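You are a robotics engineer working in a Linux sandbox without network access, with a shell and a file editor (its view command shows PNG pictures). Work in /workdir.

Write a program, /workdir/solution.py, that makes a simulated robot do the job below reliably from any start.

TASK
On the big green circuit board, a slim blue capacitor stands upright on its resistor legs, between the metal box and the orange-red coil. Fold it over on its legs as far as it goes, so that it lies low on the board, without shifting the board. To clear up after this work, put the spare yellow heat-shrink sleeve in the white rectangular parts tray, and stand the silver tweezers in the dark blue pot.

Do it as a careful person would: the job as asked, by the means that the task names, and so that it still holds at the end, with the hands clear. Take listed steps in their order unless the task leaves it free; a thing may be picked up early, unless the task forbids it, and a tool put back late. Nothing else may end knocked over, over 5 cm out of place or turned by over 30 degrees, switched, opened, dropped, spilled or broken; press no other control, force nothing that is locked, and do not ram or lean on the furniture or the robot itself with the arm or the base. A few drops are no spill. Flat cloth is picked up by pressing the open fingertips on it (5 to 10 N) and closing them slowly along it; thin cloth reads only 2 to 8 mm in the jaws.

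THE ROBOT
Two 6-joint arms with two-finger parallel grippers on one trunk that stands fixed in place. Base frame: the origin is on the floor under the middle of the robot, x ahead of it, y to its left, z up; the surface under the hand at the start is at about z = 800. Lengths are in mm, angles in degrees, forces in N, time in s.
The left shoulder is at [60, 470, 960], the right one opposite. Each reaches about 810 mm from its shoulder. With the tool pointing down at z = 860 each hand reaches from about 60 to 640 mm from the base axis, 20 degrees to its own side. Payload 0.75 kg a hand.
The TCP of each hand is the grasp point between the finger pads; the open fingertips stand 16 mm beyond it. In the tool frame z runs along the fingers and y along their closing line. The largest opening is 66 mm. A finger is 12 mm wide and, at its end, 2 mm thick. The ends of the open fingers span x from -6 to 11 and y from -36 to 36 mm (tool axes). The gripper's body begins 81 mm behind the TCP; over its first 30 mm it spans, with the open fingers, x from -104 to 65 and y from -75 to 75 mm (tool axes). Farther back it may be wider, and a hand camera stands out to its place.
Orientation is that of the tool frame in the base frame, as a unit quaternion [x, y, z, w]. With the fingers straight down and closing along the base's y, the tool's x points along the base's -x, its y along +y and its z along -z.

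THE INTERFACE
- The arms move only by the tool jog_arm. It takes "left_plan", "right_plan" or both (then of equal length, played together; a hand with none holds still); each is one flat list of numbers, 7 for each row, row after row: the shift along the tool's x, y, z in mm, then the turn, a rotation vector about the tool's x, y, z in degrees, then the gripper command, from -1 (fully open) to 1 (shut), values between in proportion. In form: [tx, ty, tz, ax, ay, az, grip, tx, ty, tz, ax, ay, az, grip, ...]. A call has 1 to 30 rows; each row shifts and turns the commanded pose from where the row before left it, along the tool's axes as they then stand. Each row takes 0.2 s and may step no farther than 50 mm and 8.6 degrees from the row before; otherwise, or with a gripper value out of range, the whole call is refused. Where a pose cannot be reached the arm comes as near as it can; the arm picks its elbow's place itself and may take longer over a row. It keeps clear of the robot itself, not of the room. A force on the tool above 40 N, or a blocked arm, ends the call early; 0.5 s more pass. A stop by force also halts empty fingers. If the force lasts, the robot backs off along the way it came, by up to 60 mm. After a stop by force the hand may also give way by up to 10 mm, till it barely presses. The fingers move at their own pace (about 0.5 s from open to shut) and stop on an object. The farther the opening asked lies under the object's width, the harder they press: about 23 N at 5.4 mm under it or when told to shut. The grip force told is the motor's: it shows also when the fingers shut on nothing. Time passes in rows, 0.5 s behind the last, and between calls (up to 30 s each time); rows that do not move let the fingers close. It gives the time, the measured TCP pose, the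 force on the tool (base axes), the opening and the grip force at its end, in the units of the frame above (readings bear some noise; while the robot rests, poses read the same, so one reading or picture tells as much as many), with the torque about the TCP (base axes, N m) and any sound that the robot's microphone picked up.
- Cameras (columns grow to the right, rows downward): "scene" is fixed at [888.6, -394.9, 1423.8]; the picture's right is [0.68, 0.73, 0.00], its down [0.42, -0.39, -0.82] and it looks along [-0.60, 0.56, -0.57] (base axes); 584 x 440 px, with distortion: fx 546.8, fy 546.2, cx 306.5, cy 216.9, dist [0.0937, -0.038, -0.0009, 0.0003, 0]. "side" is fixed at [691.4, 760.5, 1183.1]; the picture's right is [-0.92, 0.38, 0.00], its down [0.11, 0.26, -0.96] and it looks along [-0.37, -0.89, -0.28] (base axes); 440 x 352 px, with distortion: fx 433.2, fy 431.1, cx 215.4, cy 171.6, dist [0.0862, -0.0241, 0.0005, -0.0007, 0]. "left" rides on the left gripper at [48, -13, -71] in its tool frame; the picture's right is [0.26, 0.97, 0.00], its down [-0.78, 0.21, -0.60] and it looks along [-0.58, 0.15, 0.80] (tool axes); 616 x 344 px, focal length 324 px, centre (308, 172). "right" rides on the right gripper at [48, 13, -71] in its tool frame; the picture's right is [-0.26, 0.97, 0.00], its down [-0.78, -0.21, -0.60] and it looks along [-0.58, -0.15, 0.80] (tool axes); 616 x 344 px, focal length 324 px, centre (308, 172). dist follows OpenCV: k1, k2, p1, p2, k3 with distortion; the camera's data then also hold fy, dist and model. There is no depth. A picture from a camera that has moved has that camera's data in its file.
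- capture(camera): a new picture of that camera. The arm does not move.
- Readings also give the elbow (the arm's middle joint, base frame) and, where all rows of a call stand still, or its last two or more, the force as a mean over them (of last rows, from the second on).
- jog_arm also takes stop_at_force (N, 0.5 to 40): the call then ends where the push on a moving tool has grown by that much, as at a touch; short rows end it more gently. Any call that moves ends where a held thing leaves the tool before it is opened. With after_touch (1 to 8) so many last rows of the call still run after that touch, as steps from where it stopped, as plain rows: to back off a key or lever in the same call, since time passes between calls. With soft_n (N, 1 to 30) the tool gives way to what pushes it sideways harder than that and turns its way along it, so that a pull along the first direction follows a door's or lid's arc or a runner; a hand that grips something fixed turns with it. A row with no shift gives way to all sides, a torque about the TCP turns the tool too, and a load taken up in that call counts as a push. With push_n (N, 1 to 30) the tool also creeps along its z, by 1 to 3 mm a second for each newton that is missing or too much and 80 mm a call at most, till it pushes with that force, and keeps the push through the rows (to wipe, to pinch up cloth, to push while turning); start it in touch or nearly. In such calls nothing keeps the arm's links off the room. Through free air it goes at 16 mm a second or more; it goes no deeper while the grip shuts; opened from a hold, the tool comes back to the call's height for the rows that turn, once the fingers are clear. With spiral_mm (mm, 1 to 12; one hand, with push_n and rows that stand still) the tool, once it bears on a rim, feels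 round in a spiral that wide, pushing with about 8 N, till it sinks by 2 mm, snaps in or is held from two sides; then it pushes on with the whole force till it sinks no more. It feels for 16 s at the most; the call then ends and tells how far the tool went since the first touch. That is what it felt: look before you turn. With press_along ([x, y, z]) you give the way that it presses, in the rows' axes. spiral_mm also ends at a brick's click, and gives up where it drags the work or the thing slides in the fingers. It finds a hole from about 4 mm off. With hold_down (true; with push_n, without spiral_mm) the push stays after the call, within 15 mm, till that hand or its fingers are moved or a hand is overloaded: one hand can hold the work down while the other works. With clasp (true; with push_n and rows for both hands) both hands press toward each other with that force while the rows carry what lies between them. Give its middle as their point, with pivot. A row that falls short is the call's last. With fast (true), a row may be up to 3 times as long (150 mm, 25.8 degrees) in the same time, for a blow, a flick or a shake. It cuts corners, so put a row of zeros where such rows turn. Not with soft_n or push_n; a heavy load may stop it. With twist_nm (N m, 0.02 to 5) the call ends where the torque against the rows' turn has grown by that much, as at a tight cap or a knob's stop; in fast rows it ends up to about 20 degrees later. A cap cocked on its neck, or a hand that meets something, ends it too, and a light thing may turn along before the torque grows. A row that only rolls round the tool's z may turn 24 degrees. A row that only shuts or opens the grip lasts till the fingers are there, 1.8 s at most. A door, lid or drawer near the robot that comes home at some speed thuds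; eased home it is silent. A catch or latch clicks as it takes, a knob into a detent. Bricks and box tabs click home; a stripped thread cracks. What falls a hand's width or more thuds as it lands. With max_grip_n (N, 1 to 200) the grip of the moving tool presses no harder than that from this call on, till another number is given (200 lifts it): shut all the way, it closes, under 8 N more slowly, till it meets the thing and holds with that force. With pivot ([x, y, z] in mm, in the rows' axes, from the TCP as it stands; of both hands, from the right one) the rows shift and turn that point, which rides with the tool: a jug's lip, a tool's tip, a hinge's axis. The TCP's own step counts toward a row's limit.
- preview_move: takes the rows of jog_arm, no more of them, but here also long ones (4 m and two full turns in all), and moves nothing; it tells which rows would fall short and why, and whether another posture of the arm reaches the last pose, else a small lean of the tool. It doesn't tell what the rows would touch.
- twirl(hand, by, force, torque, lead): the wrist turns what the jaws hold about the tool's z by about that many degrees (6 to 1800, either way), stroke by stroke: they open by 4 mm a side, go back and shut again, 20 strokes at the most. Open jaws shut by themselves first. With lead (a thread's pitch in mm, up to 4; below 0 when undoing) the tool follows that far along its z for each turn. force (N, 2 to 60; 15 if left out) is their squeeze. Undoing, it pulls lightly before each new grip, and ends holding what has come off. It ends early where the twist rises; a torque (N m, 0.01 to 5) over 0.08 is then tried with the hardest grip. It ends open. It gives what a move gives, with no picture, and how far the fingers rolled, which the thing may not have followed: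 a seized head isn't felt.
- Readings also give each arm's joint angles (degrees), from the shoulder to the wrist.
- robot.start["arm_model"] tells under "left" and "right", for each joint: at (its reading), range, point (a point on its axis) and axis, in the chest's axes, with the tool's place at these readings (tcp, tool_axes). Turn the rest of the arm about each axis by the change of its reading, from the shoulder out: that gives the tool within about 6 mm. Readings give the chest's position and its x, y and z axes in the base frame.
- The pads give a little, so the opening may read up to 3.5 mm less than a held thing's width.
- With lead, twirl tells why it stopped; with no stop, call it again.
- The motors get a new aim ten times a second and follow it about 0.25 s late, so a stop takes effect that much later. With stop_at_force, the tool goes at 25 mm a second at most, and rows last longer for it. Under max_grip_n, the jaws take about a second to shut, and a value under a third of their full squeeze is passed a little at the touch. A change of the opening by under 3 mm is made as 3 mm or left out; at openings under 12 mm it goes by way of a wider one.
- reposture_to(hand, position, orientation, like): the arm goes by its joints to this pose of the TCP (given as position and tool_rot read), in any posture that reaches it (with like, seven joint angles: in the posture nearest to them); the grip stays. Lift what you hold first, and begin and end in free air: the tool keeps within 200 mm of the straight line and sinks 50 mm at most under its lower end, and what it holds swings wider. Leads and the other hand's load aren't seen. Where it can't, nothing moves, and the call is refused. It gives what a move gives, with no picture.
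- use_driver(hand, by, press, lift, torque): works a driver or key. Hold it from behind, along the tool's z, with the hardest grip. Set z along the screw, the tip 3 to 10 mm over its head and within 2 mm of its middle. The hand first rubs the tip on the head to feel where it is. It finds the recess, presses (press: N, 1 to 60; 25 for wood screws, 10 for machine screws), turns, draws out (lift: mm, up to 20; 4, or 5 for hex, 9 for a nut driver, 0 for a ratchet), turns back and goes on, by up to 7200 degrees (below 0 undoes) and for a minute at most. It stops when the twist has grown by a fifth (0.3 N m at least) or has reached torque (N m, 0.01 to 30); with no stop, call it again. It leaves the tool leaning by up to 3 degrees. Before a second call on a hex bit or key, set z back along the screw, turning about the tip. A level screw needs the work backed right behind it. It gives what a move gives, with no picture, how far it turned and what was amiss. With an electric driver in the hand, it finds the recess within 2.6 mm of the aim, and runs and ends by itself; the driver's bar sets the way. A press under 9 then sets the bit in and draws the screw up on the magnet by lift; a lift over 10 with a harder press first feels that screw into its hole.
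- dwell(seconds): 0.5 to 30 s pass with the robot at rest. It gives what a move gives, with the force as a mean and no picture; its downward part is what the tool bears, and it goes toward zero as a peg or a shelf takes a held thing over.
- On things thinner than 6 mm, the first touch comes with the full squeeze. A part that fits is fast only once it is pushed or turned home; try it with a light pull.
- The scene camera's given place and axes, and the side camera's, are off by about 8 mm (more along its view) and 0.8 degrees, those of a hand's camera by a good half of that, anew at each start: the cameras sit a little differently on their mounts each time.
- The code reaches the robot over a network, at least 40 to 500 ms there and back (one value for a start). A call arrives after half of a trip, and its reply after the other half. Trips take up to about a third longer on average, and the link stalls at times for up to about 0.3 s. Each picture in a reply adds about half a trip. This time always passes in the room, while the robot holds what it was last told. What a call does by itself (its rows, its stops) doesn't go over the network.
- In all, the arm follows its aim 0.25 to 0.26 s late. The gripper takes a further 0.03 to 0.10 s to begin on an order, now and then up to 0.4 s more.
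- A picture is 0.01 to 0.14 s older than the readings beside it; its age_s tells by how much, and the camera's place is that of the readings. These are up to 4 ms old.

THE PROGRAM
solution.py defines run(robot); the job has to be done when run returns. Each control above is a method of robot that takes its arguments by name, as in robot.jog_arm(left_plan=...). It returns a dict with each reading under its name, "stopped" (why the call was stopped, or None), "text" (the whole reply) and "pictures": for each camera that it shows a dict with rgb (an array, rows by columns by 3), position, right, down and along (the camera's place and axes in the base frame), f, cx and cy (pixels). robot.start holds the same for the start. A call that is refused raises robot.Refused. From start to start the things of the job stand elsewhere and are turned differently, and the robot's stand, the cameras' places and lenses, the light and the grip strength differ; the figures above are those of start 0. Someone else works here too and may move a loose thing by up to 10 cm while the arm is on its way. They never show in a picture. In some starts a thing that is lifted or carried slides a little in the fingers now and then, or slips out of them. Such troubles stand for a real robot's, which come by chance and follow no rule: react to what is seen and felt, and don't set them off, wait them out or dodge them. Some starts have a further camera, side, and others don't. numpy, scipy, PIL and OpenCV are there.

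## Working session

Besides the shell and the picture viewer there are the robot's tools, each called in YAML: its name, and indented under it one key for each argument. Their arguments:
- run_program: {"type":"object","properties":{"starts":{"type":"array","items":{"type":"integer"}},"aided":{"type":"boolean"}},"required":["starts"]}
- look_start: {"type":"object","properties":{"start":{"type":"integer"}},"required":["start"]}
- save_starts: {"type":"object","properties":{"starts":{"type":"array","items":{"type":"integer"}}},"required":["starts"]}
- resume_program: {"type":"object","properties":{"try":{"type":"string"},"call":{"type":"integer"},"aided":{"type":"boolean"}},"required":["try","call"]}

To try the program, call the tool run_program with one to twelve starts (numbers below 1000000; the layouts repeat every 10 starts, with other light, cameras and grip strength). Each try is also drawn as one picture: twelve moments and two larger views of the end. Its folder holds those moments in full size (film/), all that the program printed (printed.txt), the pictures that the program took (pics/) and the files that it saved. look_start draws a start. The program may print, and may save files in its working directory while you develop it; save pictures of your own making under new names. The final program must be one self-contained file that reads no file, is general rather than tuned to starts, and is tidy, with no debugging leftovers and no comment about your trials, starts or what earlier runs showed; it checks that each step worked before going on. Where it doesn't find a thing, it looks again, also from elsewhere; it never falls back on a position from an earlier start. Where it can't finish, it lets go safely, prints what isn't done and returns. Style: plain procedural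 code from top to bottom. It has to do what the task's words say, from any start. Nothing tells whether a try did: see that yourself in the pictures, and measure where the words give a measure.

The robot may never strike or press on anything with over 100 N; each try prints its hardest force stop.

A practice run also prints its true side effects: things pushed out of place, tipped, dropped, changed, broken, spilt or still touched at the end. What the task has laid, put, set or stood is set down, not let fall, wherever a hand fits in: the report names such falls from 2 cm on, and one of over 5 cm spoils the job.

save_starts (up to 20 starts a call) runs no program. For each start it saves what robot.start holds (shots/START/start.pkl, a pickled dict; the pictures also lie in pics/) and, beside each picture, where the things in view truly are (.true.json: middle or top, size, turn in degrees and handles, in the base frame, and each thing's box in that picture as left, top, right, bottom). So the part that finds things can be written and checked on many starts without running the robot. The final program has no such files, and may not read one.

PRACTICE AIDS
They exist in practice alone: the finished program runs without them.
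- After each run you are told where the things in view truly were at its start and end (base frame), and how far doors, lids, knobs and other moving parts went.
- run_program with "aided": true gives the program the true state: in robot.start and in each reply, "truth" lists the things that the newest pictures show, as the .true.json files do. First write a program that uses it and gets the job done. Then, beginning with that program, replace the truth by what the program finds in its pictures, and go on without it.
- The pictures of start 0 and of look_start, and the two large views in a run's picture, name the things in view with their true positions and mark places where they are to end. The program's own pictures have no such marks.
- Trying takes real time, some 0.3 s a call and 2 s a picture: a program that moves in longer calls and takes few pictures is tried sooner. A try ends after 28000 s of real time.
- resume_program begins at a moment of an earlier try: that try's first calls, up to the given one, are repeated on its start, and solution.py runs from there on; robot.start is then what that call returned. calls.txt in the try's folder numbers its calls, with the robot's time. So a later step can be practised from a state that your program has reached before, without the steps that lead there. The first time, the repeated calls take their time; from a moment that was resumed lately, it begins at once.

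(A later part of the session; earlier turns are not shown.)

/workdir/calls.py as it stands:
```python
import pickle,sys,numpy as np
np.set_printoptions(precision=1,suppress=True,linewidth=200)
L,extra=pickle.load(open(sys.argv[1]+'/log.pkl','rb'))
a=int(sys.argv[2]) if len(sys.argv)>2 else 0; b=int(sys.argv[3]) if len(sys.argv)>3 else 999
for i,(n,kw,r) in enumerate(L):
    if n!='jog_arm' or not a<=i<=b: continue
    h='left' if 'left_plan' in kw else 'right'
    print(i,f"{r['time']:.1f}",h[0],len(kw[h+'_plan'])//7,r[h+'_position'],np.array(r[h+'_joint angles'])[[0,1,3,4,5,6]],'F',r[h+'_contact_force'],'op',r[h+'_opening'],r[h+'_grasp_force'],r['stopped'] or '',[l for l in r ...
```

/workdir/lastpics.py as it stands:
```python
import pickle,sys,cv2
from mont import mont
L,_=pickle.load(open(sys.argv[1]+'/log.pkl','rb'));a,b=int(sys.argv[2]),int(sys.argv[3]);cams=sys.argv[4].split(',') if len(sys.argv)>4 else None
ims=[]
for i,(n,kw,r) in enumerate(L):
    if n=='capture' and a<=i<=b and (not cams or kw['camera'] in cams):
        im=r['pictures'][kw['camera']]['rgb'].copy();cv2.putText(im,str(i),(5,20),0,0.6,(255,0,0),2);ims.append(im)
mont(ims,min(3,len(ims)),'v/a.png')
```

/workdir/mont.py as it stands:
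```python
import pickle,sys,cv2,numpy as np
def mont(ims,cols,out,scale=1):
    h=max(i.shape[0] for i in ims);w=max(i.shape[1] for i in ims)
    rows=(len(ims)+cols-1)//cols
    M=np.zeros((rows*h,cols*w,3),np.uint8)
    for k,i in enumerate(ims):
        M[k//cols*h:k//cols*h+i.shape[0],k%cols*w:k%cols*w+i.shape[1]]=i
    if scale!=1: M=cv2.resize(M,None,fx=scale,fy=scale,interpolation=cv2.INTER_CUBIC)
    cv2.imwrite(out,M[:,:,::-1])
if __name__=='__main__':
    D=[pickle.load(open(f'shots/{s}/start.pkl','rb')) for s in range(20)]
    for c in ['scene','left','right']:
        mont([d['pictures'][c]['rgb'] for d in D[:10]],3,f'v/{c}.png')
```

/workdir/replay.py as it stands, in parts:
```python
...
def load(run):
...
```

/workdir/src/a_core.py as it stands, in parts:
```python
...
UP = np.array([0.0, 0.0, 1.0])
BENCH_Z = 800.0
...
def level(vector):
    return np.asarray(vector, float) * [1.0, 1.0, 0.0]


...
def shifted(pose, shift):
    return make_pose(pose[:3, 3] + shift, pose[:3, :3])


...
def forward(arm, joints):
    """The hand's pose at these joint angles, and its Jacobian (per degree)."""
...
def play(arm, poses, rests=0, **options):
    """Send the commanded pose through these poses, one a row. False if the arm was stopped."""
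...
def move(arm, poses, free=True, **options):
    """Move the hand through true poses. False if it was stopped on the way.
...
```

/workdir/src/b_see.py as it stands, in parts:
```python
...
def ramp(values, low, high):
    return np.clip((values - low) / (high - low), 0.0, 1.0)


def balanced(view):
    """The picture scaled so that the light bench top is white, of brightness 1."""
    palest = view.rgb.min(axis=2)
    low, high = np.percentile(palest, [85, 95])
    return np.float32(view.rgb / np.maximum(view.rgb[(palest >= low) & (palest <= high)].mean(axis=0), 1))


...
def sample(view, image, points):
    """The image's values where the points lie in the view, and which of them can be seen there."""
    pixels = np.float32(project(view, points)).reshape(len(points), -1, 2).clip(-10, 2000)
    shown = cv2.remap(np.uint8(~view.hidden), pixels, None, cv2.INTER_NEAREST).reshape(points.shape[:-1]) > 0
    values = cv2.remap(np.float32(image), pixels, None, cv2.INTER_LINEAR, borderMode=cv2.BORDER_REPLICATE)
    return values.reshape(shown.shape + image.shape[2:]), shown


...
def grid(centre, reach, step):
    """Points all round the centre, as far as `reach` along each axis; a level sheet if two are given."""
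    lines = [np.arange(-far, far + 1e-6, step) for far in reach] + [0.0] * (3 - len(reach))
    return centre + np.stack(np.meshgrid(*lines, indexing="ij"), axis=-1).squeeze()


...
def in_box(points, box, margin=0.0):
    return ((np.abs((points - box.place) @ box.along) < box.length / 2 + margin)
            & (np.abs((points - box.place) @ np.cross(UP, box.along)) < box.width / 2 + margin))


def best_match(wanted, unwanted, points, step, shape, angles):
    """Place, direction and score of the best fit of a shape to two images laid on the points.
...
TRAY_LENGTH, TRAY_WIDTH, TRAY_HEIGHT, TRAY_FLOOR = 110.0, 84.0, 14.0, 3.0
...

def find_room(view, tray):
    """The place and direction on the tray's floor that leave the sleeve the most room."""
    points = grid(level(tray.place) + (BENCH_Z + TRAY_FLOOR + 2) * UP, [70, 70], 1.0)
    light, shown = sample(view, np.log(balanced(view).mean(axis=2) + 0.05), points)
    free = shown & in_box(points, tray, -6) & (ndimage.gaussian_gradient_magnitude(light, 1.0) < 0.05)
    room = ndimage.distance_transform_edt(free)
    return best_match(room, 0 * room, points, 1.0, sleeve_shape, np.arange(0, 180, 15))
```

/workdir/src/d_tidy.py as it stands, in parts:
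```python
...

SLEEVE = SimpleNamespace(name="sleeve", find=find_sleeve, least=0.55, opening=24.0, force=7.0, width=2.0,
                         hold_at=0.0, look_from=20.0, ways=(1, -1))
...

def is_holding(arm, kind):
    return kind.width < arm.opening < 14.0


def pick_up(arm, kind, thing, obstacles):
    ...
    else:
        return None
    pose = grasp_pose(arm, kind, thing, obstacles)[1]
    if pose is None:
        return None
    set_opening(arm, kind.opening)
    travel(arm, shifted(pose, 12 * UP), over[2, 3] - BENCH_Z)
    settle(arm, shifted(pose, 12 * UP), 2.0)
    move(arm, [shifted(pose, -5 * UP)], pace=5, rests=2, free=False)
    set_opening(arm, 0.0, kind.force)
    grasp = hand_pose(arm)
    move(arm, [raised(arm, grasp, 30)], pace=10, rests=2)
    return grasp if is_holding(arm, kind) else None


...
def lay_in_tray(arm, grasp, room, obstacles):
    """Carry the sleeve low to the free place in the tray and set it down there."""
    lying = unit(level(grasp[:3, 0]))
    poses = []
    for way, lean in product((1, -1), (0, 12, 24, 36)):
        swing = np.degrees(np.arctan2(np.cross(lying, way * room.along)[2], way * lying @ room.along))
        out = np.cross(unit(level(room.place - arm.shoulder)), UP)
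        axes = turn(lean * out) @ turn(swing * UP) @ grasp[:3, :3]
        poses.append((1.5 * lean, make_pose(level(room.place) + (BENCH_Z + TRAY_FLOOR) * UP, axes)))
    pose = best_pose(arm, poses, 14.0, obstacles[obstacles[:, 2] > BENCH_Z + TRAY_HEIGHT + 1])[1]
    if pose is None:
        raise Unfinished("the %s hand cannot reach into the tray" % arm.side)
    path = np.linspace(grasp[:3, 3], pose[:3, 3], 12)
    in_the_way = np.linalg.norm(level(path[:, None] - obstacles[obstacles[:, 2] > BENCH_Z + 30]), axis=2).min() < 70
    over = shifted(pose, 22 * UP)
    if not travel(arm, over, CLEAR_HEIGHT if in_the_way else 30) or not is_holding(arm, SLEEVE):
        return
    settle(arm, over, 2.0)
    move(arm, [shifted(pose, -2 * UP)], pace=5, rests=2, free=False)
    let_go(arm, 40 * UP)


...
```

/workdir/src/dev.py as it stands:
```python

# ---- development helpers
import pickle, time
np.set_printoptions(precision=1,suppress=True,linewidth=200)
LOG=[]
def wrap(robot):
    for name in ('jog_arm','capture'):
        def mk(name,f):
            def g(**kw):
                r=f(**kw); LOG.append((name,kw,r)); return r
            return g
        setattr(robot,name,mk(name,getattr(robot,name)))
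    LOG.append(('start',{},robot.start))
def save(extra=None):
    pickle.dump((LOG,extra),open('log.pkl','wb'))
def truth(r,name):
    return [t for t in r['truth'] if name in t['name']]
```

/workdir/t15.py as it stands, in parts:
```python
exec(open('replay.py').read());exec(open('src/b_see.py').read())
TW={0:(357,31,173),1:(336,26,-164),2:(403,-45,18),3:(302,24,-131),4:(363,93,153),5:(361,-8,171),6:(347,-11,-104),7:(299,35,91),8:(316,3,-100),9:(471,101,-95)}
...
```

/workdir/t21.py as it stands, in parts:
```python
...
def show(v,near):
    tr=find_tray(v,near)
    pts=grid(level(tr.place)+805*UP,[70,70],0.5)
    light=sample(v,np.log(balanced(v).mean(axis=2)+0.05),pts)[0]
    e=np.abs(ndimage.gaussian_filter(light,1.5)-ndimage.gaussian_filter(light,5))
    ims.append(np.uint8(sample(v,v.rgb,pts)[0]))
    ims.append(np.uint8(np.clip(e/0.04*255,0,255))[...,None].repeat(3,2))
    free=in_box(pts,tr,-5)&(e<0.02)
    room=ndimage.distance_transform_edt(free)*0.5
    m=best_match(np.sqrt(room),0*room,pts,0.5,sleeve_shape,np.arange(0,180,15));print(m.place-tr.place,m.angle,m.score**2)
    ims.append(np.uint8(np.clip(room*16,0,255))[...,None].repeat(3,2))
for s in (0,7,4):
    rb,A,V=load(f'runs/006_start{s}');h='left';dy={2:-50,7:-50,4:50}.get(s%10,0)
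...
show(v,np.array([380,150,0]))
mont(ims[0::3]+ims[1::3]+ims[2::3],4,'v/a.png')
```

View /workdir/v/a.png

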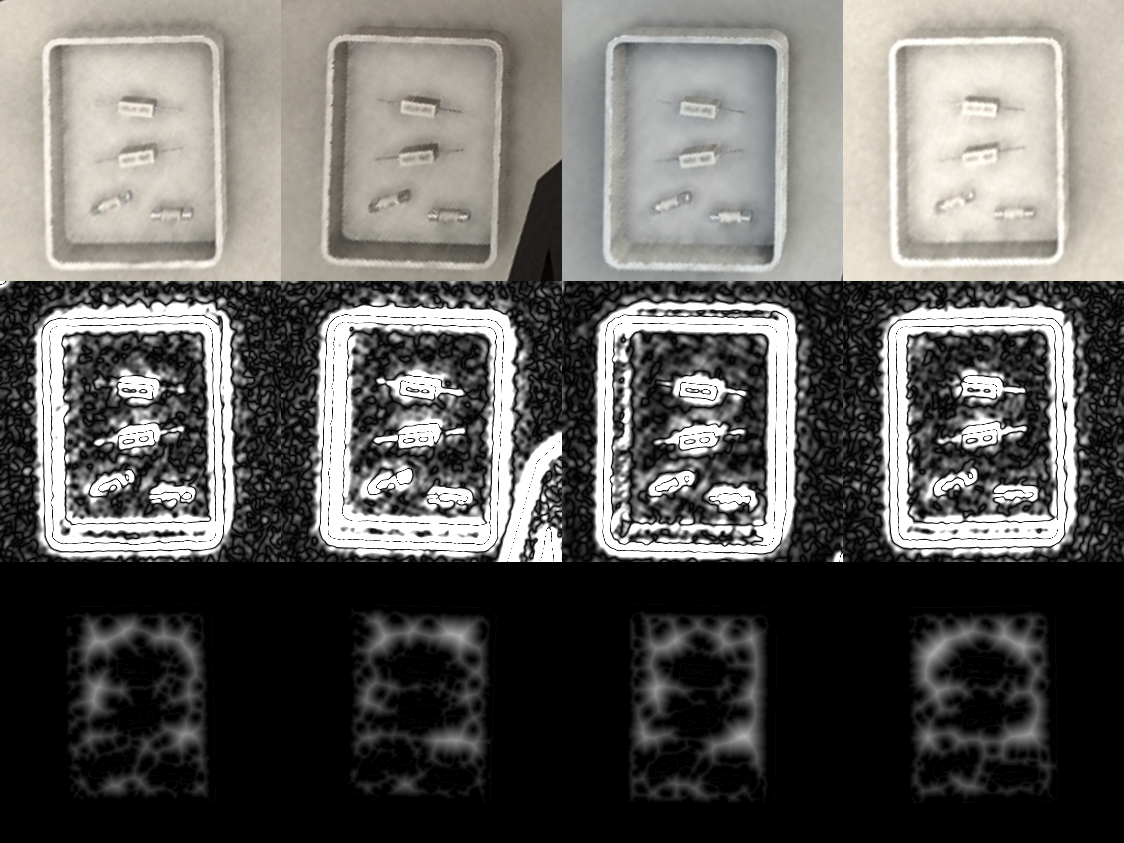

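```bash
cd /workdir && python3 - <<'E'
s=open('src/b_see.py').read()
i=s.index('def find_room')
s=s[:i]+'''def room_shape(u, v):
    """The sleeve with a finger on each side of it."""
    footprint = ramp(np.hypot(u / 25, v / 16), 1.0, 0.6)
    return footprint, footprint


def find_room(view, tray):
    """The place and direction on the tray's floor where the least is in the sleeve's way."""
    points = grid(level(tray.place) + (BENCH_Z + TRAY_FLOOR + 2) * UP, [70, 70], 1.0)
    light, shown = sample(view, np.log(balanced(view).mean(axis=2) + 0.05), points)
    parts = ramp(np.abs(ndimage.gaussian_filter(light, 0.7) - ndimage.gaussian_filter(light, 2.5)), 0.02, 0.05)
    taken = np.where(shown & in_box(points, tray, -5), parts * in_box(points, tray, -13), 1.0)
    return best_match(0 * taken, taken, points, 1.0, room_shape, np.arange(0, 180, 15))
'''
open('src/b_see.py','w').write(s)
s=open('src/d_tidy.py').read()
s=s.replace('''def is_holding(''','''def touch_down(arm, pose):
    """Lower the hand till it rests on what is under the pose, then take the push off it again."""
    move(arm, [shifted(pose, -4 * UP)], pace=5, rests=1, free=False)
    play(arm, [shifted(forward(arm, arm.joints + arm.lag)[0], 3 * UP)], rests=1)


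def is_holding(''')
s=s.replace('''    move(arm, [shifted(pose, -5 * UP)], pace=5, rests=2, free=False)
''','''    touch_down(arm, pose)
''')
s=s.replace('''    move(arm, [shifted(pose, -2 * UP)], pace=5, rests=2, free=False)
''','''    touch_down(arm, shifted(pose, 3 * UP))
''')
s=s.replace('force=7.0','force=8.0')
open('src/d_tidy.py','w').write(s)
s=open('t21.py').read()
i=s.index("    pts=grid(level");j=s.index("for s in (0,7,4)")
s=s[:i]+"    m=find_room(v,tr);print(m.place-tr.place,m.angle,m.score)\n"+s[j:].replace("mont(ims","#")
open('t21.py','w').write(s)
E
python3 t21.py; cat src/a_core.py src/b_see.py src/d_tidy.py src/dev.py e10.py > solution.py
```

```text
[-36.  13.  -9.] 82.5 -0.016883861
[-34.  16.  -9.] 72.5 -0.014410669
[-34.  14.  -9.] 77.5 -0.006375058
[-35.  13.  -9.] 77.5 -0.008850266
```

run_program:
  starts: [0]
  aided: true

```text
start 0: the program ran to its end; ended at 189 s after 88 calls; force stops 0; side effects: none; picture: runs/013_start0/film.png
truly, at the start (base frame, mm): upright blue capacitor middle [663.0, 161.0, 824.0], turned to -0.0 degrees (shut 0.0, open 68.0); wide heat-shrink sleeve middle [410.0, 270.0, 803.0], turned -90.0 degrees; white parts tray top [380.0, 150.0, 803.0], turned -90.0 degrees; curved tweezers middle [357.0, 31.0, 801.0], turned 173.0 degrees; tool pot middle [443.0, -106.0, 840.0], turned 17.0 degrees; tweezers leaf middle [357.0, 31.0, 805.0], turned to 5.0 degrees (shut 5.0, open 0.0); cement resistor middle [362.0, 150.0, 806.0], turned -96.0 degrees; cement resistor middle [386.0, 150.0, 806.0], turned -82.0 degrees; one-amp ceramic fuse middle [416.0, 166.0, 806.0], turned -90.0 degrees; white parts tray middle [380.0, 150.0, 807.0], turned -90.0 degrees; two-amp ceramic fuse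 middle [410.0, 136.0, 806.0], turned -70.0 degrees; fine heat-shrink sleeve middle [510.0, -2.0, 803.0], turned -15.0 degrees; wide heat-shrink sleeve middle [534.0, -72.0, 805.0], turned -80.0 degrees; thin heat-shrink sleeve middle [538.0, -2.0, 803.0], turned -70.0 degrees; solid-core audio wire middle [581.0, -122.0, 803.0], turned -90.0 degrees; processor chip middle [600.0, 8.0, 811.0], turned -90.0 degrees
truly, at the end (base frame, mm): upright blue capacitor middle [663.0, 161.0, 824.0], turned to -0.0 degrees (shut 0.0, open 68.0); wide heat-shrink sleeve middle [345.0, 163.0, 806.0], turned 167.0 degrees; white parts tray top [381.0, 150.0, 803.0], turned -90.0 degrees; curved tweezers middle [445.0, -112.0, 848.0], turned -92.0 degrees; tool pot middle [443.0, -106.0, 840.0], turned 17.0 degrees; flux brush middle [559.0, 395.0, 807.0], turned -28.0 degrees; iron cord middle [599.0, -400.0, 806.0]; block battery middle [593.0, -565.0, 808.0], turned 105.0 degrees; one-amp ceramic fuse middle [415.0, 167.0, 806.0], turned -90.0 degrees; cement resistor middle [363.0, 150.0, 806.0], turned -96.0 degrees; cement resistor middle [386.0, 150.0, 806.0], turned -81.0 degrees; red test lead middle [547.0, -688.0, 806.0]; white parts tray middle [381.0, 150.0, 807.0], turned -90.0 degrees; solvent dish middle [650.0, 435.0, 815.0], turned -90.0 degrees; test cartridge middle [546.0, -240.0, 809.0], turned -90.0 degrees; two-amp ceramic fuse middle [411.0, 136.0, 806.0], turned -70.0 degrees
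truly, parts that move: upright blue capacitor turns from 0 (shut) to 68 (open) degrees: -0 at the start, -0 to -0 on the way, -0 at the end; tweezers leaf turns from 5 (shut) to 0 (open) degrees: 5 at the start, 5 to 5 on the way, 5 at the end; board power switch slides from 0 (shut) to 6 (open) mm: 0 at the start, 0 to 0 on the way, 0 at the end; reset button slides from 0 (shut) to 2 (open) mm: -0 at the start, -0 to -0 on the way, -0 at the end; phase trimmer wheel turns from -130 (shut) to 130 (open) degrees: -0 at the start, -0 to -0 on the way, -0 at the end; hue trimmer wheel turns from -130 (shut) to 130 (open) degrees: -0 at the start, -0 to -0 on the way, -0 at the end
pot [ 446. -114.  880.] 0.9174926
tray [379. 159. 814.] 0.82807744 [344. 172. 805.] [0.2 1.  0. ] -0.007485646
sleeve [406.  279.  803.5] 0.7228118
picked [404.1 280.6 829.9] q [ 28.   19.8 106.1   4.1  53.4  34. ] op 6.5 None [('wide heat-shrink sleeve', [409.0, 272.0, 834.0])]
grasp [404.4 281.6 799.7]
laid [342.2 170.6 843.9] q [ 47.7  21.3 100.4   1.2  57.9 -51.4] op 65.7 None [('wide heat-shrink sleeve', [345.0, 163.0, 806.0])]
sleeve [346.  171.  803.5] 0.7598934
tw [360.  40. 802.] [ 1.  -0.1  0. ] 0.9136787
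costs 5.939272632620349 8.052885149756392
pot [447. -98. 880.] 0.8518543
tw [359.  40. 802.] [ 1.  -0.1  0. ] 0.921345
picked [320.8  44.7 828.5] q [  58.6   36.8   76.8    2.9   65.6 -126. ] op 7.6 None [('curved tweezers', [356.0, 32.0, 831.0])]
grasp [322.1  44.1 798.6]
stood [ 448.3 -100.7  994.6] q [ 55.8  32.8  82.2   2.8 -11.5   2.7] op 66.1 None [('curved tweezers', [445.0, -112.0, 848.0])]
```

```bash
cd /workdir && python3 calls.py runs/013_start0 34 90 | cut -c1-170; python3 lastpics.py runs/013_start0 55 90; python3 - <<'E'
import pickle
L,_=pickle.load(open('/workdir/runs/013_start0/log.pkl','rb'))
for i,(n,kw,r) in enumerate(L):
    if n=='capture' and i>68: print(i,[t for t in r['truth'] if 'curved' in t['name']])
E
```

```text
34 72.2 l 15 [388.7, 268.1, 861.1] [ 30.2  15.5 109.7   3.3  54.   35. ] F [1.1, -0.6, 4.7] op 66.1 0.2  
36 74.3 l 3 [388.5, 268.1, 860.1] [ 30.2  15.5 109.8   3.4  53.8  35.2] F [1.8, -1.3, 5.1] op 23.6 0.1  
37 76.8 l 10 [411.1, 269.0, 827.9] [ 28.7  21.7 107.5   3.   49.3  33.2] F [-6.3, 2.7, 1.6] op 23.6 0.1  
38 78.4 l 5 [413.2, 269.0, 828.7] [ 28.7  21.9 106.9   2.6  49.6  33.8] F [-12.1, 5.9, 1.5] op 23.6 0.0  
39 80.2 l 6 [411.6, 268.7, 816.3] [ 28.6  23.3 107.5   3.2  47.9  33.8] F [1.0, -0.3, 19.7] op 23.2 0.1  
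40 81.1 l 2 [411.4, 268.7, 816.5] [ 28.6  23.3 107.6   3.3  47.9  33.7] F [8.6, -3.8, 7.4] op 23.2 0.0  
41 84.3 l 3 [411.1, 271.7, 816.5] [ 28.2  23.2 107.7   3.5  48.2  33.9] F [3.4, 0.6, 6.4] op 6.5 20.0  
42 86.3 l 7 [410.7, 270.4, 846.9] [ 28.   19.8 106.2   4.1  53.4  33.9] F [0.7, -1.0, -8.7] op 6.5 20.0  
45 91.7 l 23 [344.8, 159.4, 841.4] [ 46.8  22.9 102.1   1.8  53.9 -52.5] F [1.6, -1.6, 5.7] op 6.5 19.6  
46 93.7 l 7 [343.2, 158.4, 818.7] [ 47.1  25.6 102.8   1.8  50.9 -51.8] F [-2.6, 4.1, 4.7] op 6.5 19.6  
47 94.6 l 2 [342.0, 158.8, 818.7] [ 47.1  25.6 102.8   1.8  51.2 -51.6] F [1.8, 1.1, 1.2] op 6.5 19.6  
48 95.8 l 3 [341.9, 159.0, 818.7] [ 47.3  25.6 102.8   1.3  51.2 -51.4] F [2.4, -2.6, 2.0] op 14.1 0.0  
49 97.3 l 5 [340.4, 156.6, 858.5] [ 47.6  21.4 100.8   1.4  57.4 -51.6] F [-0.1, 0.5, -9.6] op 14.4 0.0  
50 98.9 l 3 [340.9, 156.4, 860.6] [ 47.6  21.3 100.4   1.3  58.  -51.5] F [0.1, 1.0, -7.3] op 65.7 0.0  
52 103.2 l 18 [232.2, 231.5, 977.4] [ 52.4 -11.3 118.5   2.8  70.6   9.4] F [8.9, -8.6, 0.4] op 65.7 0.0  
54 107.1 l 14 [329.7, 459.5, 1058.0] [ -0.5 -17.8 109.1   3.6  87.4   2.3] F [2.3, -0.8, -6.0] op 65.7 0.1  
57 116.2 l 22 [238.4, 122.1, 972.8] [61.8  6.8 98.4  2.2 72.8  8.2] F [-4.9, 11.3, -2.0] op 65.7 0.2  
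59 122.7 l 14 [323.7, -3.2, 1011.3] [60.2 26.3 63.6  1.8 74.   6.8] F [-8.8, 14.0, -3.0] op 65.7 0.0  
61 126.3 l 13 [258.3, 115.7, 969.5] [59.6 10.1 94.5  2.5 74.2  7.9] F [8.4, -14.0, 0.3] op 65.7 0.0  
63 135.0 l 30 [397.7, 23.4, 860.1] [  51.9   47.5   53.9    2.7   77.4 -132.6] F [2.3, -2.7, 6.4] op 65.7 0.0  
65 138.3 l 3 [397.1, 24.7, 856.5] [  51.9   47.7   54.2    2.7   77.3 -132.6] F [-15.2, 19.8, 0.1] op 23.6 0.0  
66 141.3 l 12 [315.9, 33.3, 829.4] [  58.7   37.8   78.2    2.7   62.4 -124.8] F [0.8, -2.9, 5.5] op 23.6 0.1  
67 142.9 l 5 [317.4, 34.0, 826.5] [  58.5   38.3   77.8    2.7   62.6 -125. ] F [-10.7, 15.4, 1.5] op 23.6 0.1  
68 144.5 l 5 [319.7, 32.3, 830.2] [  58.6   38.    77.6    2.    62.4 -124.6] F [4.2, -4.8, -6.2] op 23.6 0.0  
69 146.0 l 5 [319.1, 31.2, 830.3] [  58.6   38.1   77.6    2.3   62.3 -124.9] F [-4.0, 6.3, 2.9] op 23.6 0.0  
70 147.8 l 6 [317.2, 32.8, 815.1] [  58.6   39.3   78.5    2.7   60.6 -125.4] F [-0.4, 2.4, 9.4] op 22.8 0.1  
71 148.8 l 2 [317.1, 32.8, 815.2] [  58.6   39.3   78.5    2.8   60.6 -125.5] F [3.6, -7.6, 4.2] op 22.8 0.0  
72 150.2 l 3 [316.5, 33.6, 815.3] [  58.6   39.2   78.5    2.8   60.8 -125.6] F [1.0, -1.5, 2.9] op 7.6 23.2  
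73 152.1 l 7 [315.0, 34.0, 845.3] [  58.6   36.7   76.8    2.9   65.6 -125.9] F [0.3, 0.4, -9.1] op 7.6 23.5  
76 159.4 l 30 [406.4, -133.5, 1054.8] [ 56.3  33.8  67.1  58.4  15.8 -73.8] F [1.4, -0.1, 4.0] op 7.2 22.8  
77 163.2 l 16 [458.2, -110.9, 1015.0] [55.7 36.9 72.9  2.6 -6.2  2.9] F [1.0, -2.9, 6.1] op 7.2 22.8  
78 166.2 l 12 [458.2, -110.2, 934.0] [ 55.8  44.2  76.7   2.9 -17.7   3. ] F [3.6, -2.2, 4.3] op 7.2 23.4  
79 168.3 l 8 [458.5, -110.7, 917.1] [ 55.8  46.1  76.7   2.8 -19.5   3.1] F [-8.8, 12.9, 5.3] op 7.2 22.7  
80 169.7 l 3 [458.5, -110.9, 917.3] [ 55.8  46.1  76.6   2.8 -19.6   3.2] F [-7.0, 11.0, 5.4] op 26.2 0.1  
81 172.3 l 10 [443.6, -90.3, 1006.1] [ 55.8  33.   82.2   3.4 -12.    2.2] F [10.1, -16.9, -4.2] op 26.2 0.1  
82 173.7 l 3 [443.1, -89.7, 1006.8] [ 55.8  32.7  82.3   2.5 -11.4   2.9] F [8.2, -11.6, -5.3] op 66.1 0.1  
84 178.2 l 19 [340.3, -4.4, 993.9] [59.  28.1 64.1  1.4 71.1  6.5] F [12.6, -19.5, 4.4] op 66.1 0.0  
86 182.5 l 17 [297.8, -74.2, 986.5] [67.2 31.7 61.5 -2.6 61.3 65.9] F [2.2, -5.2, 6.4] op 66.1 0.0  
88 189.3 l 30 [329.6, 459.6, 1056.3] [ -0.5 -17.8 109.4   3.7  87.1   2.3] F [11.2, -1.1, 4.3] op 66.1 0.0  
74 [{'name': 'curved tweezers', 'centre': [356.0, 32.0, 831.0], 'size': [121.0, 10.0, 2.0], 'yaw': 172.0, 'tilt': 1, 'foot_top_z': [829.0, 832.0]}]
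75 [{'name': 'curved tweezers', 'centre': [356.0, 32.0, 831.0], 'size': [121.0, 10.0, 2.0], 'yaw': 172.0, 'tilt': 1, 'foot_top_z': [829.0, 832.0]}]
83 [{'name': 'curved tweezers', 'centre': [445.0, -112.0, 848.0], 'size': [121.0, 10.0, 2.0], 'yaw': -92.0, 'tilt': 89, 'foot_top_z': [798.0, 899.0]}]
85 [{'name': 'curved tweezers', 'centre': [445.0, -112.0, 848.0], 'size': [121.0, 10.0, 2.0], 'yaw': -92.0, 'tilt': 89, 'foot_top_z': [798.0, 899.0]}]
87 [{'name': 'curved tweezers', 'centre': [445.0, -112.0, 848.0], 'size': [121.0, 10.0, 2.0], 'yaw': -92.0, 'tilt': 89, 'foot_top_z': [798.0, 899.0]}]
```

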